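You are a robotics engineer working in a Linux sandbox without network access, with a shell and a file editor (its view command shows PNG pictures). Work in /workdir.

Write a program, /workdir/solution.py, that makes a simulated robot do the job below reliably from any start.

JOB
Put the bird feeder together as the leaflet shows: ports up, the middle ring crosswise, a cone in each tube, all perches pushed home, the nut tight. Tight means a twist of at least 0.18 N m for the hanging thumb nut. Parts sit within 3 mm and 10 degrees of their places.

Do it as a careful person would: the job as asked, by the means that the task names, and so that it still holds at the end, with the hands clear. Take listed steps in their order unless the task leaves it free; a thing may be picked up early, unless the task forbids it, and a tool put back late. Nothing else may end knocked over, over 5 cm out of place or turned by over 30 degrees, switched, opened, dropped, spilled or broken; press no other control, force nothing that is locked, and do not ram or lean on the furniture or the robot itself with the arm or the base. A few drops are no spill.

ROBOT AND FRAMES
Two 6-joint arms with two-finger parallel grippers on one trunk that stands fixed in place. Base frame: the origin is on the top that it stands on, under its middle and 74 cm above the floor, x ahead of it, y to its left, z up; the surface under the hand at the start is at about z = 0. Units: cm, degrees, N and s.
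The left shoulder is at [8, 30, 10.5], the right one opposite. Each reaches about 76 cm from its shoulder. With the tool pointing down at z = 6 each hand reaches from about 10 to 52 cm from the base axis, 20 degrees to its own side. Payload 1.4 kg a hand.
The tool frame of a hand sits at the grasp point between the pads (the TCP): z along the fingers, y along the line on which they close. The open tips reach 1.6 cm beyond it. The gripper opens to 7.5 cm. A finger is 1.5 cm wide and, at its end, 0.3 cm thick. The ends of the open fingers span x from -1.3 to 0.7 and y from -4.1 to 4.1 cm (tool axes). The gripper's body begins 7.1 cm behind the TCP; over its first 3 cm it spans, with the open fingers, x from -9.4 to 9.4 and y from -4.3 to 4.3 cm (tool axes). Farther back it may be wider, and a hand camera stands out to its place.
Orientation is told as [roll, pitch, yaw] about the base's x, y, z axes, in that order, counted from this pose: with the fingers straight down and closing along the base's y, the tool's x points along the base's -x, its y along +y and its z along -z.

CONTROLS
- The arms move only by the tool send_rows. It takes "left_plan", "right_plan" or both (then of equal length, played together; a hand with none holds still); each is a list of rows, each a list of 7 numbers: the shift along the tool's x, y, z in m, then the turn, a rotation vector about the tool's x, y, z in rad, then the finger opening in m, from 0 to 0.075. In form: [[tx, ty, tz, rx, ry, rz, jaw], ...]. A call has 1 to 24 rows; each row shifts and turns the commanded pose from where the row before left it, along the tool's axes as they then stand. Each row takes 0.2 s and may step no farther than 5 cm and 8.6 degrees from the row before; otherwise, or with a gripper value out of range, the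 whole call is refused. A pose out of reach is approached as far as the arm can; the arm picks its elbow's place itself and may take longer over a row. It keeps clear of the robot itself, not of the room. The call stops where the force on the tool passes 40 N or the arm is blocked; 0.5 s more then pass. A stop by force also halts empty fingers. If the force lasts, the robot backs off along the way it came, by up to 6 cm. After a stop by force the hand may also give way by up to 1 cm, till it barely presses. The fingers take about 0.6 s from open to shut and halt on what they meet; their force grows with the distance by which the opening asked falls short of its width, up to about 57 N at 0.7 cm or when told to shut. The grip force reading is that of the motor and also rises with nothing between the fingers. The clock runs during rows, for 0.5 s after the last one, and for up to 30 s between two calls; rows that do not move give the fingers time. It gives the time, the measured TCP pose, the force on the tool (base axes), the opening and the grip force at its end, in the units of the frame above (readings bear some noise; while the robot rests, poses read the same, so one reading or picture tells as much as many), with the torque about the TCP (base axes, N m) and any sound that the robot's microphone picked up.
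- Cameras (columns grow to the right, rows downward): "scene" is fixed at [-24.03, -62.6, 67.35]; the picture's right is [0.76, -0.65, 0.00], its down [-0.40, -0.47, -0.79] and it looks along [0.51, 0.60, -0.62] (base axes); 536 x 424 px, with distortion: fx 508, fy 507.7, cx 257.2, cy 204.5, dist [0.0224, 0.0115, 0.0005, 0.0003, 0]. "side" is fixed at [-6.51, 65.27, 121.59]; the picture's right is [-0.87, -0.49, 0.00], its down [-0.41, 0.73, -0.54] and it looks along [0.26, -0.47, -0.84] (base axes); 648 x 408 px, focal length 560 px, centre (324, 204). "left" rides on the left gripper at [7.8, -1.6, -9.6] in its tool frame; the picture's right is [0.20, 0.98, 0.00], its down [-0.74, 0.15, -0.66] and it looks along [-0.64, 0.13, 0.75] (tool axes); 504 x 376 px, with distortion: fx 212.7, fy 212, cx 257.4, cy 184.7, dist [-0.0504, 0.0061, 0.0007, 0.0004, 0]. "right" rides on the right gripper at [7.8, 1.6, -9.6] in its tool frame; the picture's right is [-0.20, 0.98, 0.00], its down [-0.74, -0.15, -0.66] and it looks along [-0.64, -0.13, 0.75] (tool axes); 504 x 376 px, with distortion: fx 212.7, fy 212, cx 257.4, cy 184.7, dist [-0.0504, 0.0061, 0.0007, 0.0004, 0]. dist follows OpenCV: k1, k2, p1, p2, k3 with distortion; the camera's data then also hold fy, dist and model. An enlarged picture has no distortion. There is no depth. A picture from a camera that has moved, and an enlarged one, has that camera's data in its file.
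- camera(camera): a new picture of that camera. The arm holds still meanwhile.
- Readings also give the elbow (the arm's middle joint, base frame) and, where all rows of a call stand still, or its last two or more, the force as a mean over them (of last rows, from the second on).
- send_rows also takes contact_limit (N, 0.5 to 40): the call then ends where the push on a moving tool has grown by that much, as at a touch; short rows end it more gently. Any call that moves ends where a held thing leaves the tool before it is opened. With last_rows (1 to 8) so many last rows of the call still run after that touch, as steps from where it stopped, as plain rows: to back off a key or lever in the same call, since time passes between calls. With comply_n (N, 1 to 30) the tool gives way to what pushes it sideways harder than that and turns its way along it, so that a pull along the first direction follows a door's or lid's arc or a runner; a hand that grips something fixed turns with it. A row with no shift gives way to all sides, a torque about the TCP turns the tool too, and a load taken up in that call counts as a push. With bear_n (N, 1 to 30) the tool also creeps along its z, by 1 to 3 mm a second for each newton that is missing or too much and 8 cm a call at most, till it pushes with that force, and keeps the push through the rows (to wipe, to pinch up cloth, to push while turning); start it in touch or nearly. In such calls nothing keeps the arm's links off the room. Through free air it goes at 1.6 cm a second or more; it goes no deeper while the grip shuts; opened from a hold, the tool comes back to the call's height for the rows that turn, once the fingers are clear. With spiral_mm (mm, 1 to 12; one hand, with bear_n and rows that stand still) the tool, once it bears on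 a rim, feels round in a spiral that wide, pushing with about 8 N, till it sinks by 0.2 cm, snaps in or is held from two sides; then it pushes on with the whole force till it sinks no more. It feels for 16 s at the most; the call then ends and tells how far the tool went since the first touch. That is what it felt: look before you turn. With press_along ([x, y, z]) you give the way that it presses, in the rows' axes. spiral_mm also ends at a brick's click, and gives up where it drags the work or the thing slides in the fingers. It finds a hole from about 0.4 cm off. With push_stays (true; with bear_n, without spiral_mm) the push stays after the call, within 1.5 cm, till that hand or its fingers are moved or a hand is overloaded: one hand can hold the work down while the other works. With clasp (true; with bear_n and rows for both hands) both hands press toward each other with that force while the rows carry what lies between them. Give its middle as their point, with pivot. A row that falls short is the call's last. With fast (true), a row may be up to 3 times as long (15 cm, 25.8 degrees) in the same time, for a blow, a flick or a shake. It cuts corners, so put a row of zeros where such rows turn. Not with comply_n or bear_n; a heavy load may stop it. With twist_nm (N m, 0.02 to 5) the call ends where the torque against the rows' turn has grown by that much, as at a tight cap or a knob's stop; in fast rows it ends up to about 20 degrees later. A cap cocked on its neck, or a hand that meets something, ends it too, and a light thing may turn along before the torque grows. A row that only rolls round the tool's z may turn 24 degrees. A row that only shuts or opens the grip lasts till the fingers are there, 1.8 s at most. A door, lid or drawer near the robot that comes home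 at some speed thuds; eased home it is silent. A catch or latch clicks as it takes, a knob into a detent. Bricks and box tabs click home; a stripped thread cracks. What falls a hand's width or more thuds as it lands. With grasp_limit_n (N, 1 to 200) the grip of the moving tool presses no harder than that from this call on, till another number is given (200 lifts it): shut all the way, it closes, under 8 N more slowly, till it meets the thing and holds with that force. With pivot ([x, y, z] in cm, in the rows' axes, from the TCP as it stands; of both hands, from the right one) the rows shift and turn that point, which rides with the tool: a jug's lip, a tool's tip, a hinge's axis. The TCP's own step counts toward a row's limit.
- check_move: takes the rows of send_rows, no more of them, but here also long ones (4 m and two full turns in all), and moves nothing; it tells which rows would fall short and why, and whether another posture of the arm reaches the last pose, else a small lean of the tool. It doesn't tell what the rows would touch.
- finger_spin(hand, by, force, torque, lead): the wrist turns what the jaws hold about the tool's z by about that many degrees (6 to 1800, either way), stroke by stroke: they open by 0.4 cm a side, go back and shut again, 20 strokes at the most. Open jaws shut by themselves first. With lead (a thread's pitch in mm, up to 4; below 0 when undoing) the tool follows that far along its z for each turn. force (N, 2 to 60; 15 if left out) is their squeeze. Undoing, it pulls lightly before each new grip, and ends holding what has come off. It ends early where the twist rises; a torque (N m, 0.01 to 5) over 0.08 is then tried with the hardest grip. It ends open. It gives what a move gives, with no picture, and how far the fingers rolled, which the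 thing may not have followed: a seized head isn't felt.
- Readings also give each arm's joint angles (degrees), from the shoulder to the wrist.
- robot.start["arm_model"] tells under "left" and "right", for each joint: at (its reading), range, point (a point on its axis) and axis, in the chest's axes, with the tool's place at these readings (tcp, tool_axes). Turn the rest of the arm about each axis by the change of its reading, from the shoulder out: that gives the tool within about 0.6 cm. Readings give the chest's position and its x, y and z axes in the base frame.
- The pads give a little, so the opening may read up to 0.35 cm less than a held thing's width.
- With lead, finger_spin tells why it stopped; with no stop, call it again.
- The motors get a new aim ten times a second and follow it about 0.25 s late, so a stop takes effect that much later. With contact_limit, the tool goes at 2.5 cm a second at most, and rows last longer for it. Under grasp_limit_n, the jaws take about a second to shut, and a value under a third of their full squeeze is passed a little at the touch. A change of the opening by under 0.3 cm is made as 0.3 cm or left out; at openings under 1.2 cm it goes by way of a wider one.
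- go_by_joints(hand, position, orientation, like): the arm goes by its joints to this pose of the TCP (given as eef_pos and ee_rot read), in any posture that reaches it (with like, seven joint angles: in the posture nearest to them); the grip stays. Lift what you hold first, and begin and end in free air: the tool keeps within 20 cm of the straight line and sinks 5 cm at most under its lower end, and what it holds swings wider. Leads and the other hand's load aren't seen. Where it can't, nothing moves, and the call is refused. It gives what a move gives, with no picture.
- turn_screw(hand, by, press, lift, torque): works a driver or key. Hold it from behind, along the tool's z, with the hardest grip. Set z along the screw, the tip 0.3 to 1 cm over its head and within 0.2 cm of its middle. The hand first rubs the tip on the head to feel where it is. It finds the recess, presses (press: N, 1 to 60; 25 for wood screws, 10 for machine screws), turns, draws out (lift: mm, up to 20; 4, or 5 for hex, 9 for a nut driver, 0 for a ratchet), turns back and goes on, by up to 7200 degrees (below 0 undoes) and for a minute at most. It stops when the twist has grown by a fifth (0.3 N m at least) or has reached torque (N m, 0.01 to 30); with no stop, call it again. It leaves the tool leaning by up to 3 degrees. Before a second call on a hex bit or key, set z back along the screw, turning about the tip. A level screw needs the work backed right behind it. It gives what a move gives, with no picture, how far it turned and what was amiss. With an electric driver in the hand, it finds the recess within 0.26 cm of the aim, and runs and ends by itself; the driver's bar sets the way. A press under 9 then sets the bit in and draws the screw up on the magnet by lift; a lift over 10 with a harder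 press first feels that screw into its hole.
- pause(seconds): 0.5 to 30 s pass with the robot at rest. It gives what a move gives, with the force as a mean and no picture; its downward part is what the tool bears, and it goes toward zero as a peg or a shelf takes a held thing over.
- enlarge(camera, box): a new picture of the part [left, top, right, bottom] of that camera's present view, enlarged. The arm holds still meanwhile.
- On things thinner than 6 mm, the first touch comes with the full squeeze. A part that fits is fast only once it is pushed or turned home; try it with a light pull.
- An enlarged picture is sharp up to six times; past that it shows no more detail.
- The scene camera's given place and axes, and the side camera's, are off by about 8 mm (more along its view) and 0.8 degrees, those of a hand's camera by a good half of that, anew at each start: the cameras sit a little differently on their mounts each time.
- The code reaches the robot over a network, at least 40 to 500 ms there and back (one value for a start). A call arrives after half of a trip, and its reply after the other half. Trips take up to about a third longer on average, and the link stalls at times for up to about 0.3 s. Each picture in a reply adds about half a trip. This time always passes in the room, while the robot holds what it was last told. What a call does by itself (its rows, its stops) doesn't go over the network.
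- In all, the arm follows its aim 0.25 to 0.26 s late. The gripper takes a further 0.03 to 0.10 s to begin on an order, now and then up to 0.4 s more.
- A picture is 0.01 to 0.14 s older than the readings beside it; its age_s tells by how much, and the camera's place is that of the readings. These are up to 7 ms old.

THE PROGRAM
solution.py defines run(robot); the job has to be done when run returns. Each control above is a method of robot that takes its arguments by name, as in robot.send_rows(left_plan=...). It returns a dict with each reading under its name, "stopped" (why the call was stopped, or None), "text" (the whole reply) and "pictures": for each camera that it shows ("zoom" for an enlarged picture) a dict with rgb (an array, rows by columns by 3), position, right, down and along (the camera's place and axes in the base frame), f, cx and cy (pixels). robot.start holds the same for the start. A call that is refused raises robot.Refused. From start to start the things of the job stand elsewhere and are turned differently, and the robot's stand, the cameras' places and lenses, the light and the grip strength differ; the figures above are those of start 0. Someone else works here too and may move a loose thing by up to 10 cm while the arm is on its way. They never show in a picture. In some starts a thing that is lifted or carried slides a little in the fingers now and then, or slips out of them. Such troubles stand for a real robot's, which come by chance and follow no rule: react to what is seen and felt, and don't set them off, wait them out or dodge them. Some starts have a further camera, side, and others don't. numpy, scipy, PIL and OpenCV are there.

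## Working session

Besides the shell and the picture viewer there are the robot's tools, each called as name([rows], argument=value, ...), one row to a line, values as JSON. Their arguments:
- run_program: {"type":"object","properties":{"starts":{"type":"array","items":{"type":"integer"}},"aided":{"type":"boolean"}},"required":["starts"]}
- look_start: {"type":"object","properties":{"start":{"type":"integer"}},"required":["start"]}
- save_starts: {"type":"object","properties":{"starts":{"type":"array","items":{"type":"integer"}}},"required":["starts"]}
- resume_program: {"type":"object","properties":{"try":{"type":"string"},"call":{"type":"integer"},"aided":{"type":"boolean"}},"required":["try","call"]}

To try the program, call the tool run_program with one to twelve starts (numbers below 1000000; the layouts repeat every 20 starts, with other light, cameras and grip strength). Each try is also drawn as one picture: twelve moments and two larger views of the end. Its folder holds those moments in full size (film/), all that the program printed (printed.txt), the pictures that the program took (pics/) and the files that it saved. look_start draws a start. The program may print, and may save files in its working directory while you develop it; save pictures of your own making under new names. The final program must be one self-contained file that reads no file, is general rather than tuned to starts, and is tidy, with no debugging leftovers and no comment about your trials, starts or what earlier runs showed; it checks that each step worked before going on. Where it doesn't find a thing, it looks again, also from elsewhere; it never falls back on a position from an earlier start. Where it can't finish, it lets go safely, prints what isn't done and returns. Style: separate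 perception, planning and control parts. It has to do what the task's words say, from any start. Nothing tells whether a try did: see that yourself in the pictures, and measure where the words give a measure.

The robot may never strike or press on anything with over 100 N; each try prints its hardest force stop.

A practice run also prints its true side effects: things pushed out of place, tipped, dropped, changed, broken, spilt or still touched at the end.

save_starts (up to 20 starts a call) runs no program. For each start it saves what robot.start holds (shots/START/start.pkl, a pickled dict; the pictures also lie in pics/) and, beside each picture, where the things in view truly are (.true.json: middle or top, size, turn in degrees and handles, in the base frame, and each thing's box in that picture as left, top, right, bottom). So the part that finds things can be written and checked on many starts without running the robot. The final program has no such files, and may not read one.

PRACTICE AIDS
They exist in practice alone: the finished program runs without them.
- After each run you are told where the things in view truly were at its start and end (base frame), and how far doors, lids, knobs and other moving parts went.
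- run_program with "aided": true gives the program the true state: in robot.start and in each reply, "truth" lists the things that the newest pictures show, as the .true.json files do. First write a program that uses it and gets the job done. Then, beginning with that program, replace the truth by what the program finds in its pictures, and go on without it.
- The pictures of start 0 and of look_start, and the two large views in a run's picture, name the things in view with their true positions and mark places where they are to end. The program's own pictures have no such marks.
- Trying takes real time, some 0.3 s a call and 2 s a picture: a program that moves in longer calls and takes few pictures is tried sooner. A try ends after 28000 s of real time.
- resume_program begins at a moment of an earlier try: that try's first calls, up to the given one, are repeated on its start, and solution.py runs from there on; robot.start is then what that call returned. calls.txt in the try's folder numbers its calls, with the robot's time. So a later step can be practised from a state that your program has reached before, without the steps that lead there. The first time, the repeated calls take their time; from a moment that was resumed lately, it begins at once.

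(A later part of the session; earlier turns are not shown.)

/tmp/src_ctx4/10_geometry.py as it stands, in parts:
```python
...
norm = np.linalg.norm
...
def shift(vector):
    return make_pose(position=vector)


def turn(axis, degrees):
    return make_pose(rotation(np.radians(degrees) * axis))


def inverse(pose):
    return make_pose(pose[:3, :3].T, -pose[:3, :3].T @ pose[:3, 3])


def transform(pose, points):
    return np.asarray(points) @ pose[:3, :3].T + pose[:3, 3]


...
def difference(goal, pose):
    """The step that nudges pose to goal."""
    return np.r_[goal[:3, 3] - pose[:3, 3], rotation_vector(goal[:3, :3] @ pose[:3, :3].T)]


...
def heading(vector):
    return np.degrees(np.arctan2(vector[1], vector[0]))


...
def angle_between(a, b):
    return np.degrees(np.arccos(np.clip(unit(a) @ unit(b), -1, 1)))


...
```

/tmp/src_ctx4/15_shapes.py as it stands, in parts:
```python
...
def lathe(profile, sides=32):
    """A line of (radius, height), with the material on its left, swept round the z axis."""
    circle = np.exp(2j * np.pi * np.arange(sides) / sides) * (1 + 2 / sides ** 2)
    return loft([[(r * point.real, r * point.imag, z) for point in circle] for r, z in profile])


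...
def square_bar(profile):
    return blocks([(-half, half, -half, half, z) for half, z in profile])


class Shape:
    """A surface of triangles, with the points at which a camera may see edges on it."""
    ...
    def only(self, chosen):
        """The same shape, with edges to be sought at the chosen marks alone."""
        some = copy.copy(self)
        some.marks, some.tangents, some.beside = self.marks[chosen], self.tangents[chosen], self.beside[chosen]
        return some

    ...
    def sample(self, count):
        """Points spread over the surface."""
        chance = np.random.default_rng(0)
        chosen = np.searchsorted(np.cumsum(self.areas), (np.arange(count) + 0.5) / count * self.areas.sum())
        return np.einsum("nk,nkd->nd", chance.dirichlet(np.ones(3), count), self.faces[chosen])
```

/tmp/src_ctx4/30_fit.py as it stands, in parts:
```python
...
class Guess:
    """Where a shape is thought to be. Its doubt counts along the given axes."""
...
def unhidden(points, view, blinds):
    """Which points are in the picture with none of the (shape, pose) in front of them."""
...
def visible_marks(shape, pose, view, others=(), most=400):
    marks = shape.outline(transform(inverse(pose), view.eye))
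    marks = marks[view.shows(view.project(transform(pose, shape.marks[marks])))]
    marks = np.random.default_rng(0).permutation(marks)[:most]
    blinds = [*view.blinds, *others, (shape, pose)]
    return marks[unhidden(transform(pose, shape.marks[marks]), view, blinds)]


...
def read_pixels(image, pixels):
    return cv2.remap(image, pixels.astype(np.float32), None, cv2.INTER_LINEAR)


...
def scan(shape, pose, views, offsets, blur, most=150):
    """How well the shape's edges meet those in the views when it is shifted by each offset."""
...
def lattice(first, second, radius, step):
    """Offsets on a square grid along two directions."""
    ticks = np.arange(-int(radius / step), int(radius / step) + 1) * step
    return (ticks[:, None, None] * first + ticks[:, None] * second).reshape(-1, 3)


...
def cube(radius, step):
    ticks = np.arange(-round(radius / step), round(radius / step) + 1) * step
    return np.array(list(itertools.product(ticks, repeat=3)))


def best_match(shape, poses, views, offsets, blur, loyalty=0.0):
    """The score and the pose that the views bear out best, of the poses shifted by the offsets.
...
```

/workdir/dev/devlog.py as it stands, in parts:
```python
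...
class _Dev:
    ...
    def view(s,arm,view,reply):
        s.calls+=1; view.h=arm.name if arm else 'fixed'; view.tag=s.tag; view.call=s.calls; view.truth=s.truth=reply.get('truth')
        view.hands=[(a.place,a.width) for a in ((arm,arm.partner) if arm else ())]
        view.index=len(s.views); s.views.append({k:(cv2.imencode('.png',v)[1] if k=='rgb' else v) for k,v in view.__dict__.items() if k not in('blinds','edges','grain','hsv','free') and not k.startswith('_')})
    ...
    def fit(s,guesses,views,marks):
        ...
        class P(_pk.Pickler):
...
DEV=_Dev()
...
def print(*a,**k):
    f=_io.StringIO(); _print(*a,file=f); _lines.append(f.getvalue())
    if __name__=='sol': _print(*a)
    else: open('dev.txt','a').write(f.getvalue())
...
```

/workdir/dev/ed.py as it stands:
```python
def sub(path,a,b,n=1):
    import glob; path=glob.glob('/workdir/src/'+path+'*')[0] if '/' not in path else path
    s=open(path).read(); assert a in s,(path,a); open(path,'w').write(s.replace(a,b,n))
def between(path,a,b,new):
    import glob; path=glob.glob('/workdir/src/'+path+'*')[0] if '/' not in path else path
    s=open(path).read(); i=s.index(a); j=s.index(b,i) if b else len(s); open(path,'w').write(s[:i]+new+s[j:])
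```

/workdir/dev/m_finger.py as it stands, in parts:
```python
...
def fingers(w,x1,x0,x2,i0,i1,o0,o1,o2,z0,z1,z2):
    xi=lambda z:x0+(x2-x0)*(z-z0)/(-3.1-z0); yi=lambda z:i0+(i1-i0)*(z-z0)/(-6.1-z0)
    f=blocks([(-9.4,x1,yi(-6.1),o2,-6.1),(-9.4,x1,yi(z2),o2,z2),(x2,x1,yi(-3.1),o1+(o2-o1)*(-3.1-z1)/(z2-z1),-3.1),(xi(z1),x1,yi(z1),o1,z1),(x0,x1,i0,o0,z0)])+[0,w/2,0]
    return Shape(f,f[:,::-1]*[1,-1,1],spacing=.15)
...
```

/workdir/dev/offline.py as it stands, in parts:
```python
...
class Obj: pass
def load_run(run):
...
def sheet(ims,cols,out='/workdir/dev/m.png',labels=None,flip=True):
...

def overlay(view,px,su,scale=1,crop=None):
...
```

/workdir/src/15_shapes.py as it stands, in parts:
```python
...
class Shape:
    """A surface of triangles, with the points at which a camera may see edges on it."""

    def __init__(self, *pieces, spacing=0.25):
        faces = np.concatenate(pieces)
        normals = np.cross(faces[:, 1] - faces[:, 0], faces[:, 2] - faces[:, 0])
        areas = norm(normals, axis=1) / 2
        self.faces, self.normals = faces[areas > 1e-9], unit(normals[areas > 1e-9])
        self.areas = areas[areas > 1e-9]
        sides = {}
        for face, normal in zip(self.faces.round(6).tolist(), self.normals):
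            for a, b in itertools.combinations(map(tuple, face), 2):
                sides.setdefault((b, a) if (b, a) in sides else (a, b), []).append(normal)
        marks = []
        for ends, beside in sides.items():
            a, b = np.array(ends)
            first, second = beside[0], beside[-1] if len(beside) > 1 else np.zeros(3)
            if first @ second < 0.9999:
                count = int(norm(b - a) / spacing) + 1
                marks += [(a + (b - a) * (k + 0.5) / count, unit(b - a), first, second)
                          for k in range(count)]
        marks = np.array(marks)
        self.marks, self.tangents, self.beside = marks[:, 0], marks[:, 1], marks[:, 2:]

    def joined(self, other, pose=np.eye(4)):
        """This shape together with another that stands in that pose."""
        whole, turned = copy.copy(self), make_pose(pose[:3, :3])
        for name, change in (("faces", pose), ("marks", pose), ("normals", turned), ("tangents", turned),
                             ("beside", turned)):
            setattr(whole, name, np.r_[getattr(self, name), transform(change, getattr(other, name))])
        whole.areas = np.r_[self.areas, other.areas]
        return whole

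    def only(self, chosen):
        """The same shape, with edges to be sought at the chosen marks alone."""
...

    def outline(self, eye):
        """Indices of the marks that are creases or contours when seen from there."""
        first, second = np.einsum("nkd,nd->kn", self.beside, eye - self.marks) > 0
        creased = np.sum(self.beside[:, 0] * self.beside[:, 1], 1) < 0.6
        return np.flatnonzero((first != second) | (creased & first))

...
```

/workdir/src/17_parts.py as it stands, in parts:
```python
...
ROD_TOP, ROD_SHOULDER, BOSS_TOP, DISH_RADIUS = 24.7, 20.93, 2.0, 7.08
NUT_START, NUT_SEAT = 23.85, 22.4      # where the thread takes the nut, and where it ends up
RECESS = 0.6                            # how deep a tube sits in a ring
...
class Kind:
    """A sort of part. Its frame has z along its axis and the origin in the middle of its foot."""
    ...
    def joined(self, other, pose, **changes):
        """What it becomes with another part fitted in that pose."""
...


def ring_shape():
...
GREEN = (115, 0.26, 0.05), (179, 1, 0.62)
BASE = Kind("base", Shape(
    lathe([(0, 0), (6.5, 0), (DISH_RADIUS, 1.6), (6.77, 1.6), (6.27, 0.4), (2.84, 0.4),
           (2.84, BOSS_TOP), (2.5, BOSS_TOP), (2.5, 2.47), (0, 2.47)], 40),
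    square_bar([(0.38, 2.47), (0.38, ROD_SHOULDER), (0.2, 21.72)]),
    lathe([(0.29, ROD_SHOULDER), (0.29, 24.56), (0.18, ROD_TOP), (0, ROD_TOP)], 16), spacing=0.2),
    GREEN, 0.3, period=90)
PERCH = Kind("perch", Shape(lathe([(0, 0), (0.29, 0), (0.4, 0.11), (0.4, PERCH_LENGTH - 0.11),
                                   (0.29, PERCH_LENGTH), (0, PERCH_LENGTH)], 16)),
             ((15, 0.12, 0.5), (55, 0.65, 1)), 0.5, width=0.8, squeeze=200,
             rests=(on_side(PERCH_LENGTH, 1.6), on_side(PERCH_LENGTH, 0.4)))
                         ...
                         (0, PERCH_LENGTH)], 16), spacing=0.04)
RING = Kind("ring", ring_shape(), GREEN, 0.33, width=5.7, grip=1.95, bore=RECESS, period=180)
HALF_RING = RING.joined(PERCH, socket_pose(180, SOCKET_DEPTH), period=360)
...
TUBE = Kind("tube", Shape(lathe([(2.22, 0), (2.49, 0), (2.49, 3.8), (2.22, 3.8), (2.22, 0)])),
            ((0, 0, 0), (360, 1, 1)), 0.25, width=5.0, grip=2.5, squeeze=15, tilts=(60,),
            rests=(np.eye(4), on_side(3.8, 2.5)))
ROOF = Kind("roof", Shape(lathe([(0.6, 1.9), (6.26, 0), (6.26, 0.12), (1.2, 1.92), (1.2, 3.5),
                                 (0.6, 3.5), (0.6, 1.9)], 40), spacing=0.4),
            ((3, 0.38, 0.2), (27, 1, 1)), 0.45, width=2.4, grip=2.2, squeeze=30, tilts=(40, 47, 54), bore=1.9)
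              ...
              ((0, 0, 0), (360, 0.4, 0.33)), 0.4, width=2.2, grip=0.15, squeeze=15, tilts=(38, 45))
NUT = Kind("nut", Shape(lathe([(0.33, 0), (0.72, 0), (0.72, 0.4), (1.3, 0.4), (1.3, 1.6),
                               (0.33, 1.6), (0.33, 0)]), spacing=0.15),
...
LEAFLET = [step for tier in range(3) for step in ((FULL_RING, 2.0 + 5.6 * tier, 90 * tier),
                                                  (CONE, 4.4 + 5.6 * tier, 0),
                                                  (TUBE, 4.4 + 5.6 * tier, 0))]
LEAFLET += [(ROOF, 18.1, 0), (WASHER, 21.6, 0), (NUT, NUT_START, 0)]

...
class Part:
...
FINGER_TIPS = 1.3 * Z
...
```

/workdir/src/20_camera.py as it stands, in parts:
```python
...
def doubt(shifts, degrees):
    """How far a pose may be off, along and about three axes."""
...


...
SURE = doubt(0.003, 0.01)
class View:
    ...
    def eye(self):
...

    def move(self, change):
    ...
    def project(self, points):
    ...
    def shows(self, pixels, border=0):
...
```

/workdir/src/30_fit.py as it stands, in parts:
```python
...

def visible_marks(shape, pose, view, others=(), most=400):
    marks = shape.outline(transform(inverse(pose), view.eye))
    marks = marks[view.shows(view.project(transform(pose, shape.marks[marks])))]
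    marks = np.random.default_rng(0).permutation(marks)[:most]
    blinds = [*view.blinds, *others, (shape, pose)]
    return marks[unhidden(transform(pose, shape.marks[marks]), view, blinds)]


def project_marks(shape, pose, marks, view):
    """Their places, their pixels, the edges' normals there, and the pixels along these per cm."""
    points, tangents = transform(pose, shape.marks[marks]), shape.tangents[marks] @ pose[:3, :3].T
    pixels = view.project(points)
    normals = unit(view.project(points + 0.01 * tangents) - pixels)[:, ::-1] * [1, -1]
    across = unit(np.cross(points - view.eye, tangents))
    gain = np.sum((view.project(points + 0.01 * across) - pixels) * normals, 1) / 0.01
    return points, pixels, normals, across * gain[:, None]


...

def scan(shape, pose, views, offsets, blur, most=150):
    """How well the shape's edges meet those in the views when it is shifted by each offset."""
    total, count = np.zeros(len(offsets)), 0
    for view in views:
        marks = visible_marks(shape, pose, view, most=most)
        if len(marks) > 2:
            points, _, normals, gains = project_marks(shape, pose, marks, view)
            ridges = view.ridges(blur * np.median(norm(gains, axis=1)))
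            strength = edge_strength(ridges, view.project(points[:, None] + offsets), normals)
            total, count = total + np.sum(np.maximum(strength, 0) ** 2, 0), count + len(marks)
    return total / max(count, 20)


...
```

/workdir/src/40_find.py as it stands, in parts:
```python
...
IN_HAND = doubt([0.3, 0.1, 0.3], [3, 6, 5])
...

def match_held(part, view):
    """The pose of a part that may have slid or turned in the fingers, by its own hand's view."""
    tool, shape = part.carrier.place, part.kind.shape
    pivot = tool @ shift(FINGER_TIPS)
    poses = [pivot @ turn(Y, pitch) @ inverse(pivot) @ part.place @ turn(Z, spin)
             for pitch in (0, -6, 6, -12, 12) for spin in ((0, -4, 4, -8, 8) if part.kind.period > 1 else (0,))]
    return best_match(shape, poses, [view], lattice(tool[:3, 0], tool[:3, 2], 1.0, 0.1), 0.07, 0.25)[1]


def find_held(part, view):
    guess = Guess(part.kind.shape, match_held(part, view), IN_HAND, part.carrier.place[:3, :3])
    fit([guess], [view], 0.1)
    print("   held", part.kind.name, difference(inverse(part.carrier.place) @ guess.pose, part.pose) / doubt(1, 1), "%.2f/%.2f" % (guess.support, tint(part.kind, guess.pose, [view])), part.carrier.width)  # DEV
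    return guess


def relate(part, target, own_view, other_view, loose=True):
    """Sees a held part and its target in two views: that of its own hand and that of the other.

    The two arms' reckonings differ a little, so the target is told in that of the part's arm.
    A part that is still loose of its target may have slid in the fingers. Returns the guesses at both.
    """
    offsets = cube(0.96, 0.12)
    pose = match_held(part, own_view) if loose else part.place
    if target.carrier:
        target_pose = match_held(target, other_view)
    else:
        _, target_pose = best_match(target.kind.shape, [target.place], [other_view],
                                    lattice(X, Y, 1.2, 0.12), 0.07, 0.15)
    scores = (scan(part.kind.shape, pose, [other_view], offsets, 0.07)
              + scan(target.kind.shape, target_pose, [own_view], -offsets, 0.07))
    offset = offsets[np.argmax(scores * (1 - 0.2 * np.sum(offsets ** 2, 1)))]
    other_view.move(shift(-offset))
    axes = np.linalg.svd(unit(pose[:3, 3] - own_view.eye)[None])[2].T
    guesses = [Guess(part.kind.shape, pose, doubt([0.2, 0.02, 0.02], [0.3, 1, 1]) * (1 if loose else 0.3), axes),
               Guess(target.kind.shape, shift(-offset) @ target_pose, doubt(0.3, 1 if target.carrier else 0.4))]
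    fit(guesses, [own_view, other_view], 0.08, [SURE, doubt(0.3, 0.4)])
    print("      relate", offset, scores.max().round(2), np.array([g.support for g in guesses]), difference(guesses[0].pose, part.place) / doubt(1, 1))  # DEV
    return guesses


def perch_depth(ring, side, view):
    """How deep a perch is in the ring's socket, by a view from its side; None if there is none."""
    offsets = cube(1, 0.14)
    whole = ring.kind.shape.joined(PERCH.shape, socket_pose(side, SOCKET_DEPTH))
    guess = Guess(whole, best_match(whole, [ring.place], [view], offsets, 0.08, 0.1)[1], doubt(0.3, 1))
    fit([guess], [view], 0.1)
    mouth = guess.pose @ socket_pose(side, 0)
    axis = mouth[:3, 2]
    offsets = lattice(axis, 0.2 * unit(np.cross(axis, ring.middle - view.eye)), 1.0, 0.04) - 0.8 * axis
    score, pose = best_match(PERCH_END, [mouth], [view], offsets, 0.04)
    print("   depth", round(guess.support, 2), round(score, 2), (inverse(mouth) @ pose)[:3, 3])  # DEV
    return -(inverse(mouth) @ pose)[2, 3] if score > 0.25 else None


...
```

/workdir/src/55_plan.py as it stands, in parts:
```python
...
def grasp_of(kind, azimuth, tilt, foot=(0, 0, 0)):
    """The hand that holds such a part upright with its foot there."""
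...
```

View /workdir/dev/m.png

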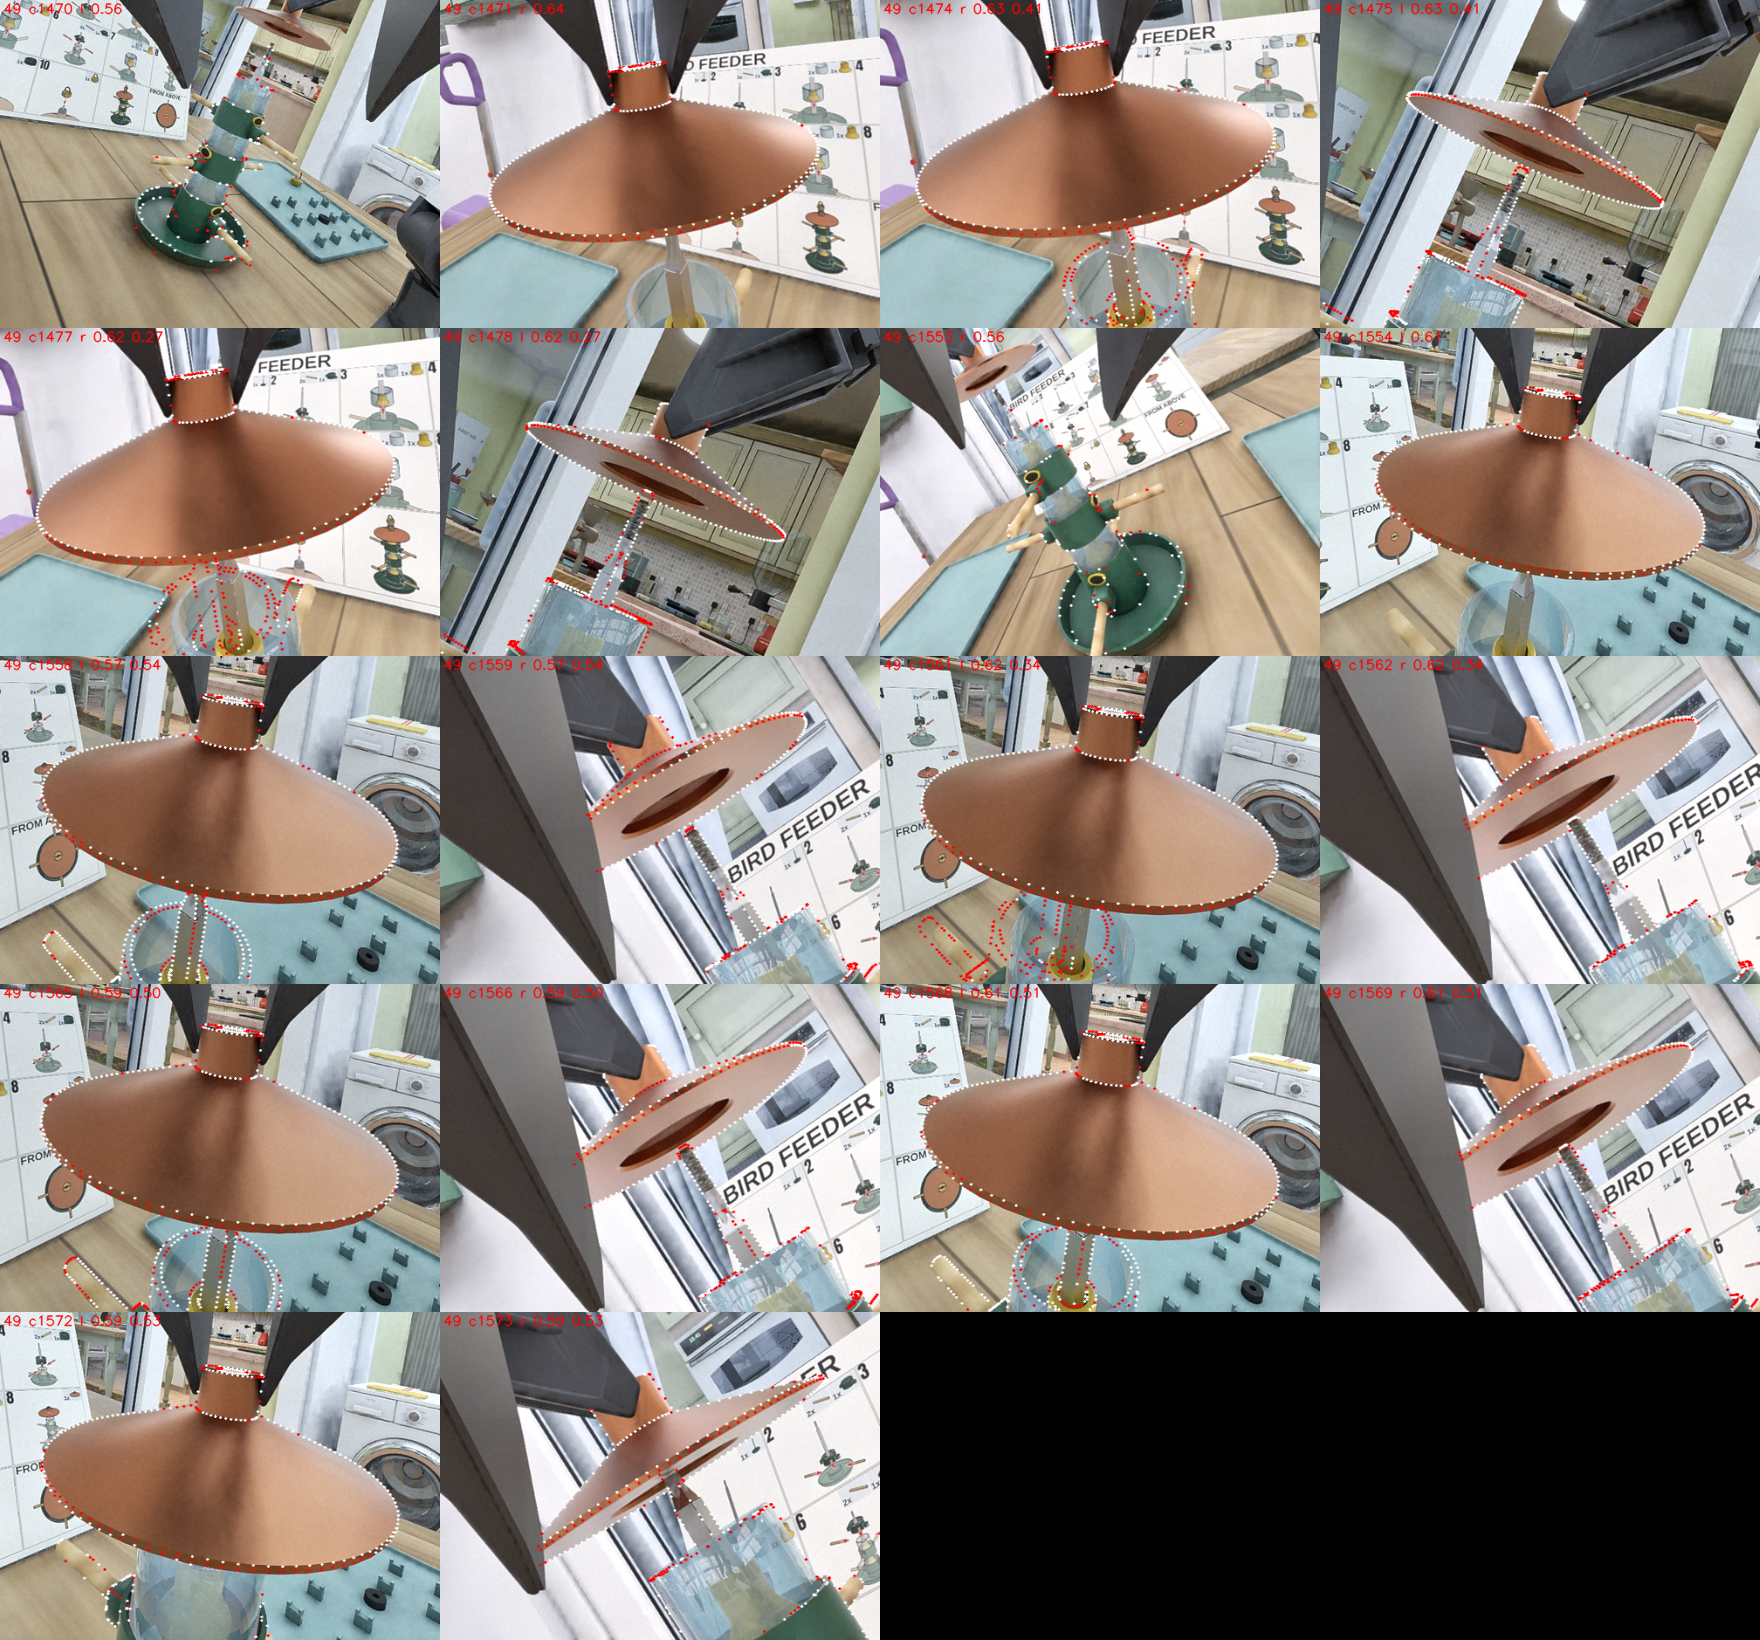

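```bash
cd /workdir/dev && cat > t40.py <<'E'
from offline import *
L=load_run('025_start49'); V=L['views']
for m in L['moves'][::-1]:
    t=[t for t in m['d'].get('truth') or [] if 'hood' in t['name']]
    if t: print(m['call'],t); break
R=[r for r in L['fits'] if r['call'] in (1475,1478,1562,1566,1569,1573)]
def shape(p): 
    R0,t,a,b,k=p
    return Shape(lathe([(0.6,0.6),(2.64,0.6),(2.64,0),(R0,0),(R0,t),(k,a),(k,b),(0.6,b),(0.6,0.6)],40),spacing=0.3)
def score(p):
    s=shape(p); tot=[]
    for r in R:
        for i,pose,_,_ in r['views']:
            v=V[i]; v.pose=pose; g=Guess(s,r['poses'][0]@shift(-0.1*Z),doubt(.3,1.5)); fit([g],[v],0.12); tot.append(g.support)
    return np.mean(tot)
p=[6.26,0.3,2.1,3.68,1.2]; best=score(p); print(best)
for lap in range(2):
  for k in (1,2,3,4):
    for d in (0.05,-0.05):
        while True:
            q=list(p); q[k]+=d; s=score(q)
            if s>best: p,best=q,s
            else: break
    print(np.round(p,2),round(best,3))
E
time python3 t40.py
```

```text
0.5936014817897158
[6.26 0.2  2.1  3.68 1.2 ] 0.71
[6.26 0.2  2.   3.68 1.2 ] 0.756
[6.26 0.2  2.   3.63 1.2 ] 0.779
[6.26 0.2  2.   3.63 1.2 ] 0.779
[6.26 0.2  2.   3.63 1.2 ] 0.779
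[6.26 0.2  2.   3.63 1.2 ] 0.779
[6.26 0.2  2.   3.63 1.2 ] 0.779
[6.26 0.2  2.   3.63 1.2 ] 0.779
real	0m7.998s
user	0m7.902s
sys	0m0.284s
```

```bash
cd /workdir/dev && cat > t41.py <<'E'
from offline import *
# colour of rings in all 'lying ring' fits
for s in (40,41,44,46,48,50,51,53,54,55):
    L=load_run('025_start%d'%s); V=L['views']; out=[]
    for r in L['fits']:
        if len(r['views'])==1 and len(r['poses'])==1 and r['poses'][0][2,3]<0.8 and r['views'][0][0] is not None:
            v=V[r['views'][0][0]]; P=r['poses'][0]
            if any('ring' in t['name'] and norm(t['centre']-transform(P,RING.middle))<1.2 for t in v.truth or []):
                pts=transform(P,RING.shape.sample(600)); px=v.project(pts[unhidden(pts,v,[*v.blinds,(RING.shape,P)])]); h=read_pixels(v.hsv,px[None])[0]
                out.append(np.percentile(h,[15,50,85],axis=0).T.ravel())
    if out: o=min(out,key=lambda o:o[1]); print(s,len(out),o)
E
python3 t41.py; grep -h "lying tube" ../runs/025*/dev.txt | awk '{print $NF}' | cut -d/ -f1 | sort | tr '\n' ' '
```

```text
40 4 [103.24 141.39 156.04   0.22   0.32   0.44   0.18   0.25   0.41]
41 11 [ 48.1  113.08 156.17   0.26   0.32   0.46   0.16   0.32   0.46]
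44 7 [ 47.99 114.92 150.1    0.28   0.37   0.47   0.11   0.21   0.34]
48 4 [111.66 145.55 170.86   0.12   0.21   0.4    0.2    0.39   0.48]
50 5 [ 43.08 109.42 154.11   0.19   0.31   0.39   0.14   0.22   0.43]
51 2 [108.62 151.2  160.47   0.22   0.32   0.43   0.24   0.34   0.54]
53 8 [ 56.3  115.17 156.36   0.25   0.32   0.45   0.14   0.3    0.44]
54 5 [ 43.74 118.54 158.24   0.18   0.27   0.37   0.16   0.24   0.43]
55 2 [ 62.85 111.64 155.85   0.14   0.29   0.4    0.12   0.18   0.37]
0.36 0.54 0.58 0.60 0.66 0.67 0.69 0.71 0.72 0.73 0.73 0.73 0.74 0.74 0.75 0.76 0.77 0.77 0.77 
```

```bash
cd /workdir/dev && cat ed.py && cp -r ../src ../dev/src_c5
```

```text
def sub(path,a,b,n=1):
    import glob; path=glob.glob('/workdir/src/'+path+'*')[0] if '/' not in path else path
    s=open(path).read(); assert a in s,(path,a); open(path,'w').write(s.replace(a,b,n))
def between(path,a,b,new):
    import glob; path=glob.glob('/workdir/src/'+path+'*')[0] if '/' not in path else path
    s=open(path).read(); i=s.index(a); j=s.index(b,i) if b else len(s); open(path,'w').write(s[:i]+new+s[j:])
```

```bash
cd /workdir/dev && PYTHONPATH=. python3 - <<'E'
from ed import *
sub('15','''        marks = np.array(marks)
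''','''        marks = np.random.default_rng(0).permutation(marks)
''')
sub('15','''    """A surface of triangles, with the points at which a camera may see edges on it."""''','''    """A surface of triangles, with marks: the points at which edges are sought, in that order."""''')
sub('15','''        return whole

''','''        return whole.only(np.random.default_rng(0).permutation(len(whole.marks)))

''')
sub('15','''    def outline(self''','''    def focused(self, height, spread):
        """The same shape, with edges to be sought mostly near that height."""
        luck = spread * np.random.default_rng(0).gumbel(size=len(self.marks))
        return self.only(np.argsort(np.abs(self.marks[:, 2] - height) - luck))

    def outline(self''')
sub('17','NUT_START, NUT_SEAT = 23.85, 22.4 ','NUT_START, NUT_SEAT = 23.85, 23.2 ')
between('17','BASE = Kind(','PERCH = Kind(','''BASE = Kind("base", Shape(
    lathe([(0, 0), (6.5, 0), (DISH_RADIUS, 1.6), (6.77, 1.6), (6.27, 0.4), (2.84, 0.4),
           (2.84, BOSS_TOP), (2.5, BOSS_TOP), (2.5, 2.47), (0, 2.47)], 40),
    square_bar([(0.38, 2.47), (0.38, ROD_SHOULDER), (0.2, 21.72)]), spacing=0.2).joined(Shape(
        lathe([(0.29, 21.3), (0.29, 24.56), (0.18, ROD_TOP), (0, ROD_TOP)], 16), spacing=0.07)),
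    GREEN, 0.3, period=90)
''')
sub('17','RING = Kind("ring", ring_shape(), GREEN, 0.33, width=5.7, grip=1.95, bore=RECESS, period=180)','RING = Kind("ring", ring_shape(), ((80, 0.2, 0.05), GREEN[1]), 0.33, width=5.7, grip=1.95, bore=RECESS, period=180)')
between('17','ROOF = Kind(','NUT = Kind(','''ROOF = Kind("roof", Shape(lathe([(0.6, RECESS), (2.64, RECESS), (2.64, 0), (6.26, 0), (6.26, 0.2), (1.2, 2),
                                 (1.2, 3.6), (0.6, 3.6), (0.6, RECESS)], 40), spacing=0.3),
            ((3, 0.38, 0.2), (27, 1, 1)), 0.45, width=2.4, grip=2.3, squeeze=30, tilts=(40, 47, 54), bore=RECESS)
WASHER = Kind("washer", Shape(lathe([(0.3, 0), (1.08, 0), (1.1, 0.02), (1.1, 0.78), (1.08, 0.8), (0.3, 0.8)]),
                              spacing=0.08),
              ((0, 0, 0), (360, 0.4, 0.33)), 0.45, width=2.15, grip=0.15, squeeze=12, tilts=(38, 45))
''')
sub('17','[(0.3, 0), (1.08, 0), (1.1, 0.02), (1.1, 0.78), (1.08, 0.8), (0.3, 0.8)]),\n                              spacing=0.08),','[(0.35, 0), (1.08, 0), (1.1, 0.02), (1.1, 0.78), (1.08, 0.8), (0.35, 0.8),\n                                     (0.35, 0)], 24), spacing=0.1),')
sub('17','(ROOF, 18.1, 0), (WASHER, 21.6, 0)','(ROOF, 18.8, 0), (WASHER, 22.4, 0)')
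between('30','def visible_marks','def project_marks','''def visible_marks(shape, pose, view, others=(), most=220):
    marks = shape.outline(transform(inverse(pose), view.eye))
    marks = marks[view.shows(view.project(transform(pose, shape.marks[marks])))][:3 * most]
    blinds = [*view.blinds, *others, (shape, pose)]
    return marks[unhidden(transform(pose, shape.marks[marks]), view, blinds)][:most]


''')
sub('30','def scan(shape, pose, views, offsets, blur, most=150):','def scan(shape, pose, views, offsets, blur, others=()):')
sub('30','visible_marks(shape, pose, view, most=most)','visible_marks(shape, pose, view, others, 100)')
between('40','def match_held','def find_held','''def held_matches(part, view):
    """(score, pose) for each pitch that a part may have taken in the fingers, by its own hand's view."""
    tool, matches = part.carrier.place, []
    pivot, offsets = tool @ shift(FINGER_TIPS), lattice(tool[:3, 0], tool[:3, 2], 1.0, 0.1)
    for pitch in (0, -3, 3, -6, 6, -9, 9, -13, 13):
        poses = [pivot @ turn(Y, pitch) @ inverse(pivot) @ part.place @ turn(Z, spin)
                 for spin in ((0, -4, 4, -8, 8) if part.kind.period > 1 else (0,))]
        score, pose = best_match(part.kind.shape, poses, [view], offsets, 0.07, 0.25)
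        matches.append((score * (1 - 0.04 * abs(pitch) ** 0.5), pose))
    return sorted(matches, key=lambda match: -match[0])


''')
sub('40','Guess(part.kind.shape, match_held(part, view), IN_HAND','Guess(part.kind.shape, held_matches(part, view)[0][1], IN_HAND')
between('40','def relate','def perch_depth','''def sight_axes(point, view):
    """Three axes, of which the first runs along the line of sight to the point."""
    return np.linalg.svd((point - view.eye)[None])[2].T


def relate(part, target, own_view, other_view, loose=True, height=0.0):
    """Sees a held part and its target, near that height on it, in the views of the two hands.

    The two arms' reckonings differ a little, so the target is told in that of the part's arm.
    A part that is still loose of its target may have slid in the fingers. Returns the guesses at both.
    """
    shape, offsets = part.kind.shape, cube(1.2, 0.12)
    if target.carrier:
        rough = fine = target.kind.shape
        target_pose = held_matches(target, other_view)[0][1]
    else:
        rough, fine = (target.kind.shape.focused(height, spread) for spread in (3, 1))
        across = sight_axes(transform(target.place, height * Z), other_view).T[1:]
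        _, target_pose = best_match(rough, [target.place], [other_view], lattice(*across, 1.2, 0.1), 0.07, 0.15)
    agreement, options = scan(rough, target_pose, [own_view], -offsets, 0.07, [(shape, part.place)]), []
    for score, pose in held_matches(part, own_view) if loose else [(0, part.place)]:
        scores = score + agreement + scan(shape, pose, [other_view], offsets, 0.07) - 0.1 * np.sum(offsets ** 2, 1)
        options.append((scores.max(), offsets[scores.argmax()], pose))
    _, offset, pose = max(options, key=lambda option: option[0])
    other_view.move(shift(-offset))
    guesses = [Guess(shape, pose, doubt([0.2, 0.04, 0.04], [0.5, 1.3, 1.3]) * (1 if loose else 0.3),
                     sight_axes(pose[:3, 3], own_view)),
               Guess(fine, shift(-offset) @ target_pose, doubt(0.3, 1 if target.carrier else 0.4))]
    fit(guesses, [own_view, other_view], 0.08, [SURE, doubt(0.3, 0.4)])
    print("      relate", offset, round(_, 2), np.array([g.support for g in guesses]), difference(guesses[0].pose, part.place) / doubt(1, 1))  # DEV
    return guesses


''')
E
cat > t42.py <<'E'
"replays relate on stored pictures with perturbed priors"
from offline import *
import sol; sol.print=lambda *a:None
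rng=np.random.default_rng(1); want=sys.argv[1].split(','); ims=[]; lab=[]
def stack(n,lift=0.25):
    k=BASE
    for i,(kind,h,a) in enumerate(LEAFLET[:n]): k=k.joined(kind,shift((h+lift*(i==n-1 and kind is TUBE))*Z)@turn(Z,a),period=180)
    return k
ST={}
for s in sys.argv[3:]:
    L=load_run('025_start'+s); V=L['views']; steps=sorted((c,int(l[4:])) for c,(l,_) in L['checks'].items() if l.startswith('step')); cnt=0; prev=None
    for r in L['fits']:
        if len(r['poses'])!=2 or len(r['views'])!=2: continue
        own,other=[V[i] for i,*_ in r['views']]
        if other.call!=own.call+1 or own.width>7: continue
        n=max(k for c,k in steps if c<r['call'])-2; kind=PERCH if own.width<1 else LEAFLET[n][0]
        if kind.name not in want: continue
        height=ROD_TOP if r['poses'][0][2,3]>21.5 else LEAFLET[n][1]
        if kind not in (PERCH,TUBE) and height<ROD_TOP: continue
        cnt+=1
        if cnt%int(sys.argv[2]): continue
        a,b=Obj(),Obj(); a.place,b.place=own.hands[0][0],own.hands[1][0]
        part=Part(kind,np.eye(4),a); part.place=r['poses'][0]
        if kind is WASHER: part.pose=inverse(grasp_of(WASHER,0,38))
        piv=shift(FINGER_TIPS); part.pose=shift(rng.normal(0,.12,3)*(1,0,1))@piv@turn(Y,rng.normal(0,2.5))@inverse(piv)@part.pose
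        tp=other.pose@inverse(r['views'][1][1])@r['poses'][1]
        if kind is PERCH: target=Part(RING,np.eye(4),b); target.place=tp
        else:
            if n not in ST: ST[n]=stack(n)
            last=[f for f in L['fits'] if f['call']<own.call and len(f['poses'])==1 and norm(f['poses'][0][:3,3]-tp[:3,3])<3][-1]['poses'][0]
            target=Part(ST[n],shift(last[:3,3]*(1,1,0))@turn(Z,heading(last[:3,0])))
        t0=time.time(); g=relate(part,target,own,other,True,height)
        if kind is PERCH: rel=transform(inverse(g[1].pose)@g[0].pose,0*Z); old=transform(inverse(r['poses'][1])@r['poses'][0],0*Z); extra=(rel-old,round(angle_between((inverse(g[1].pose)@g[0].pose)[:3,2],(inverse(r['poses'][1])@r['poses'][0])[:3,2]),1))
        else:
            rel=transform(g[0].pose,kind.middle)-transform(g[1].pose,height*Z)+height*Z
            T=own.truth or []; B=[t for t in T if 'base' in t['name']]; P=[t for t in T if kind.name in t['name'] and norm(t['centre']-transform(g[0].pose,kind.middle))<2]
            extra=('err',rel-(np.subtract(P[0]['centre'],B[0]['centre'])+(0,0,12.4))) if P and B else ('rel',rel,np.degrees(g[0].pose[:2,2]).round())
        print(s,r['call'],kind.name,round(height),np.array(r['support']),np.array([x.support for x in g]),*extra,'%.1fs'%(time.time()-t0))
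        for i,_,px,su in DEV.fits[-1]['views']: ims.append(overlay(V[i],px,su,scale=330/V[i].rgb.shape[1])); lab.append(V[i].call)
sheet(ims[:24],6,labels=lab)
E
python3 t42.py roof,washer 1 49
```

```text
49 1475 roof 25 [0.63 0.41] [0.79 0.56] rel [-0.41  0.29 27.63] [1. 1.] 0.8s
49 1478 roof 25 [0.62 0.27] [0.78 0.53] rel [-0.02 -0.05 27.31] [1. 1.] 0.8s
49 1559 roof 25 [0.57 0.54] [0.76 0.54] rel [-0.1  -0.3  27.83] [ 0. -1.] 0.7s
49 1562 roof 25 [0.62 0.34] [0.77 0.54] rel [-0.27  0.1  27.07] [ 0. -1.] 0.8s
49 1566 roof 25 [0.59 0.5 ] [0.76 0.5 ] rel [ 0.77  0.42 27.24] [-0.  0.] 0.8s
49 1569 roof 25 [0.61 0.51] [0.77 0.5 ] rel [-0.03 -0.02 27.01] [ 0. -0.] 0.8s
49 1573 roof 25 [0.59 0.53] [0.76 0.51] rel [-0.05 -0.19 23.89] [ 0. -0.] 0.7s
49 1691 washer 25 [0.4  0.35] [0.63 0.72] rel [ 0.36  0.66 26.09] [-2. -2.] 0.7s
49 1695 washer 25 [0.2  0.52] [0.64 0.7 ] rel [ 1.59  1.06 25.77] [-2. -2.] 0.7s
49 1772 washer 25 [0.61 0.25] [0.68 0.71] rel [-0.23  0.51 26.18] [-1. -2.] 0.6s
```

View /workdir/dev/m.png

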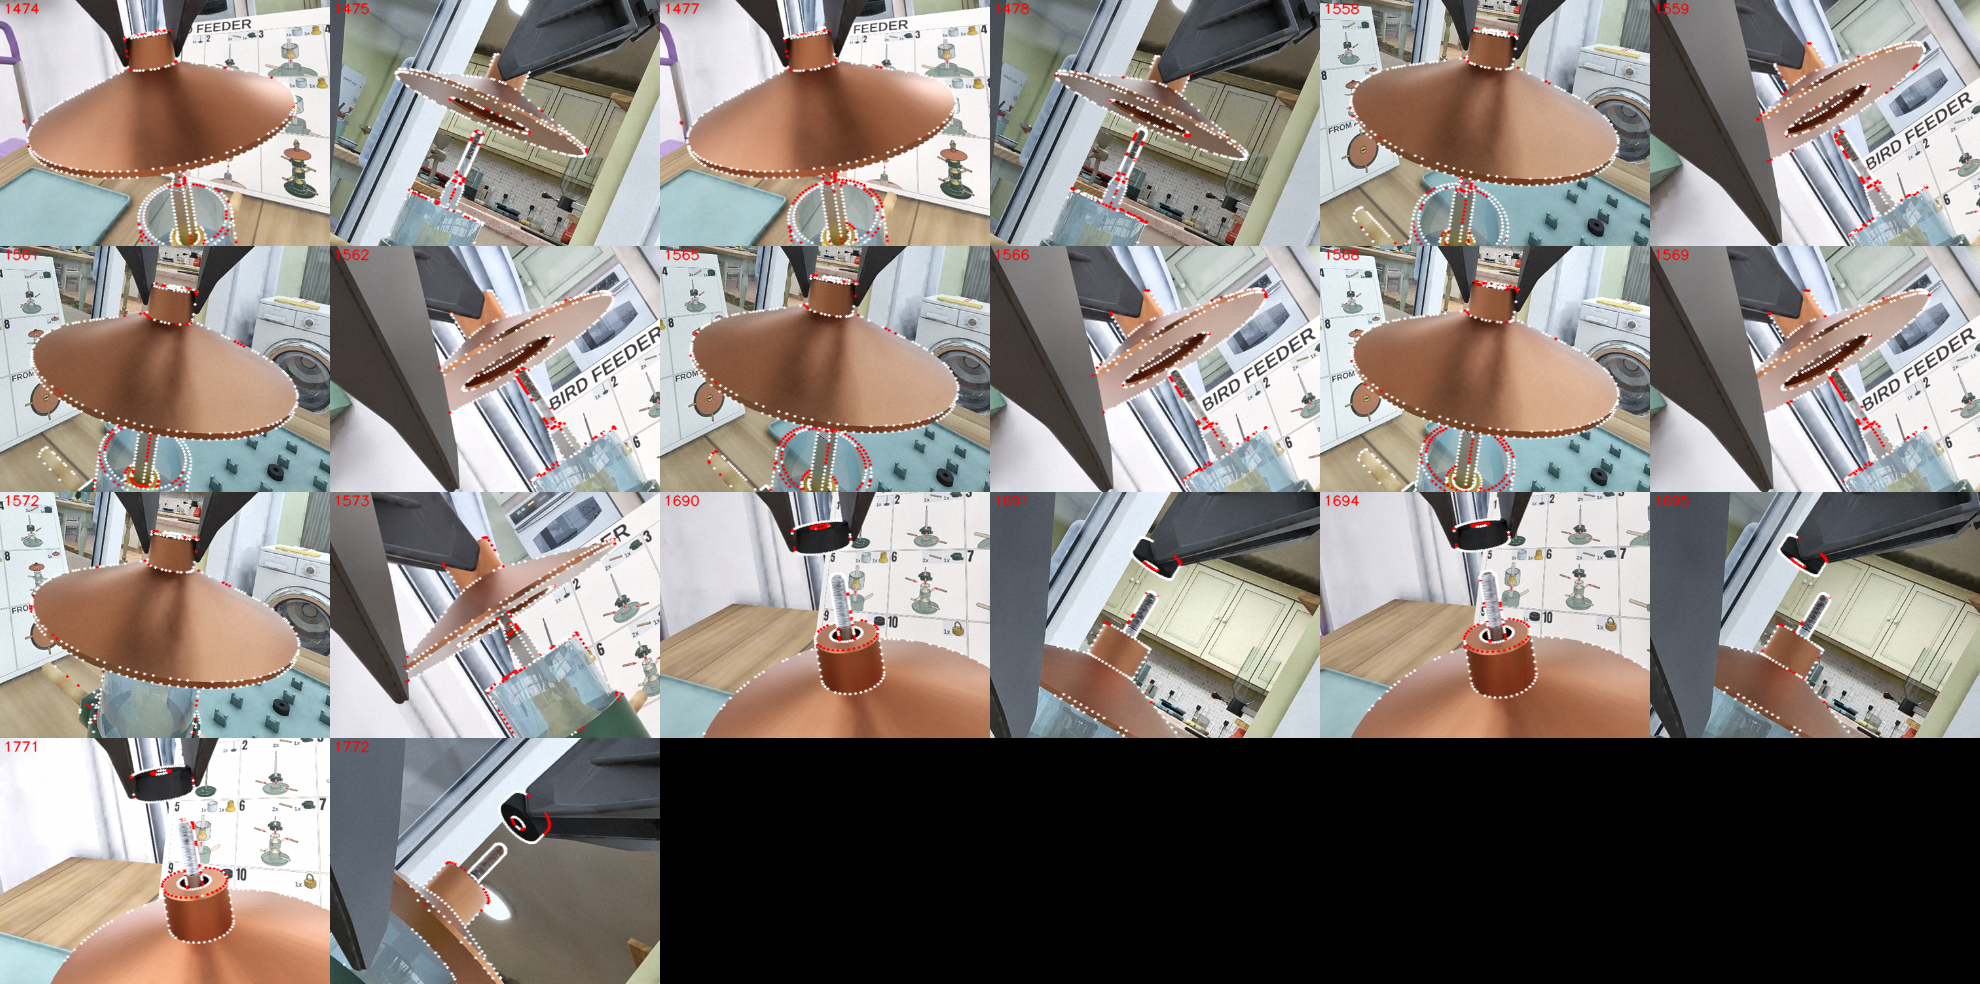

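```bash
cd /workdir/dev && cat > t43.py <<'E'
from offline import *
L=load_run('025_start49'); V=L['views']
R=[r for r in L['fits'] if r['call'] in (1691,1695,1772)]
for b in (3.4,3.45,3.5,3.55,3.6):
    s=Shape(lathe([(6.26,0),(6.26,.2),(1.2,2),(1.2,b),(0.6,b),(0.6,0.6)],40),spacing=0.3); o=[]
    for r in R:
        for i,*_ in r['views']:
            v=V[i]; p=best_match(s,[shift(r['poses'][1][:3,3]+18.8*Z)],[v],cube(1.2,.12),.07,.1)[1]; g=Guess(s,p,doubt(.3,1)); fit([g],[v],0.1); o.append(g.support)
    print(b,np.array(o),np.mean(o).round(3))
E
python3 t43.py; python3 t42.py ring,cone,tube 5 41 44 49 54 | cut -c1-90
```

```text
3.4 [0.62 0.65 0.63 0.62 0.58 0.54] 0.606
3.45 [0.64 0.68 0.63 0.64 0.58 0.6 ] 0.629
3.5 [0.65 0.75 0.63 0.71 0.65 0.67] 0.677
3.55 [0.69 0.75 0.68 0.73 0.68 0.66] 0.696
3.6 [0.75 0.79 0.75 0.74 0.76 0.63] 0.739
41 1034 cone 25 [0.79 0.69] [0.79 0.7 ] err [-0.02 -0.   -0.05] 0.8s
41 1274 tube 25 [0.52 0.72] [0.54 0.68] err [-0.05  0.03  0.05] 0.8s
41 1392 tube 4 [0.55 0.29] [0.58 0.18] err [ 0.13 -0.33 -0.1 ] 0.9s
41 1495 tube 4 [0.5  0.34] [0.51 0.15] err [ 0.18 -0.31 -0.04] 0.8s
44 379 cone 25 [0.84 0.74] [0.84 0.67] err [ 0.04 -0.06  0.08] 1.0s
44 443 tube 4 [0.66 0.58] [0.65 0.59] err [-0.11 -0.03 -0.02] 0.8s
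44 983 cone 25 [0.83 0.73] [0.83 0.65] err [0.06 0.02 0.01] 0.8s
44 1049 tube 10 [0.66 0.58] [0.66 0.51] err [ 0.02  0.02 -0.02] 0.7s
49 399 cone 25 [0.8  0.71] [0.81 0.65] err [ 0.04 -0.07 -0.04] 0.8s
49 464 tube 4 [0.68 0.59] [0.7  0.55] err [0.04 0.05 0.05] 0.8s
49 576 tube 4 [0.47 0.34] [0.44 0.45] err [ 0.01  0.06 -0.3 ] 0.9s
49 825 ring 25 [0.51 0.74] [0.55 0.55] err [-0.02 -0.03  0.8 ] 1.2s
49 925 tube 25 [0.65 0.56] [0.66 0.68] err [ 0.03 -0.03  0.16] 1.0s
49 973 tube 10 [0.31 0.36] [0.47 0.47] err [ 0.1   0.07 -0.5 ] 1.0s
49 1207 cone 25 [0.78 0.66] [0.76 0.63] err [ 0.02 -0.    0.06] 0.8s
49 1267 tube 25 [0.64 0.65] [0.64 0.61] err [-0.06 -0.04  0.  ] 0.9s
49 1407 tube 16 [0.31 0.35] [0.37 0.59] err [ 0.74  0.72 -0.44] 0.8s
54 501 cone 25 [0.83 0.76] [0.84 0.7 ] err [ 0.03 -0.08  0.01] 0.8s
54 568 tube 4 [0.67 0.57] [0.69 0.57] err [-0.02  0.02  0.04] 0.8s
54 794 ring 25 [0.61 0.67] [0.65 0.52] err [ 0.42  0.53 -0.44] 1.0s
54 860 cone 25 [0.75 0.75] [0.74 0.65] err [ 0.07 -0.07  0.39] 0.8s
54 927 tube 10 [0.62 0.65] [0.63 0.62] err [-0.06  0.02  0.02] 0.8s
54 1165 tube 10 [0.55 0.31] [0.54 0.14] err [0.05 0.03 0.34] 0.6s
54 1268 tube 10 [0.47 0.32] [0.38 0.6 ] rel [ 0.7   1.01 12.44] [-1. -2.] 0.6s
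```

```bash
cd /workdir/dev && python3 t42.py perch 2 49 54 | cut -c1-90
```

```text
49 224 perch 2 [0.75 0.62] [0.75 0.59] [-0.    0.01  0.  ] 0.5 0.6s
49 270 perch 2 [0.77 0.59] [0.8  0.54] [ 0.01 -0.06 -0.04] 1.2 0.7s
49 637 perch 8 [0.46 0.61] [0.65 0.58] [-0.01  0.08 -0.  ] 7.8 0.6s
49 646 perch 8 [0.38 0.64] [0.43 0.61] [-0.43 -0.05 -0.03] 8.6 0.6s
49 656 perch 8 [0.42 0.64] [0.5  0.61] [-0.6   0.   -0.03] 10.4 0.6s
49 753 perch 25 [0.74 0.67] [0.75 0.64] [-0.    0.03 -0.01] 0.2 0.7s
49 1050 perch 13 [0.81 0.68] [0.83 0.66] [-0.03 -0.01 -0.01] 0.5 0.6s
49 1061 perch 13 [0.73 0.7 ] [0.75 0.7 ] [ 0.1  -0.04 -0.01] 1.2 0.6s
49 1104 perch 13 [0.62 0.68] [0.65 0.63] [ 0.07 -0.03 -0.01] 0.9 0.7s
54 292 perch 2 [0.74 0.57] [0.7  0.56] [-0.05  0.02 -0.01] 0.2 0.5s
54 301 perch 2 [0.72 0.57] [0.72 0.57] [-0.01  0.01 -0.  ] 0.3 0.5s
54 310 perch 2 [0.76 0.57] [0.74 0.56] [-0.01  0.02 -0.  ] 0.2 0.5s
54 356 perch 2 [0.8  0.62] [0.78 0.59] [-0.06 -0.02  0.  ] 0.9 0.6s
54 364 perch 2 [0.7  0.63] [0.77 0.6 ] [-0.05  0.03  0.  ] 1.5 0.6s
54 689 perch 8 [0.85 0.67] [0.85 0.67] [-0.01 -0.01 -0.01] 0.2 0.6s
54 739 perch 8 [0.79 0.65] [0.81 0.61] [ 0.03 -0.01  0.01] 0.2 0.6s
```

```bash
cd /workdir/dev && sed -i "s/        cnt+=1$/        cnt+=1\n        if os.environ.get('ONLY') and str(r['call']) not in os.environ['ONLY'].split(','): continue/; s/^import sol;/import os,sol;/" t42.py && ONLY=825,794,860,637,646,656,1392,1407 python3 t42.py ring,cone,tube,perch 1 49 54 41 | cut -c1-90
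```

```text
49 637 perch 8 [0.46 0.61] [0.65 0.58] [-0.02  0.08 -0.  ] 8.0 0.5s
49 646 perch 8 [0.38 0.64] [0.43 0.61] [-0.45 -0.02 -0.03] 10.0 0.5s
49 656 perch 8 [0.42 0.64] [0.51 0.62] [-0.59 -0.01 -0.03] 9.8 0.5s
49 825 ring 25 [0.51 0.74] [0.55 0.5 ] err [-0.03 -0.03  1.07] 0.9s
49 1407 tube 16 [0.31 0.35] [0.51 0.53] err [ 0.07  0.11 -0.21] 0.6s
54 794 ring 25 [0.61 0.67] [0.59 0.54] err [ 0.42  0.56 -0.47] 1.0s
54 860 cone 25 [0.75 0.75] [0.75 0.65] err [ 0.07 -0.07  0.38] 0.8s
41 1392 tube 4 [0.55 0.29] [0.57 0.23] err [ 0.13 -0.35 -0.25] 0.6s
```

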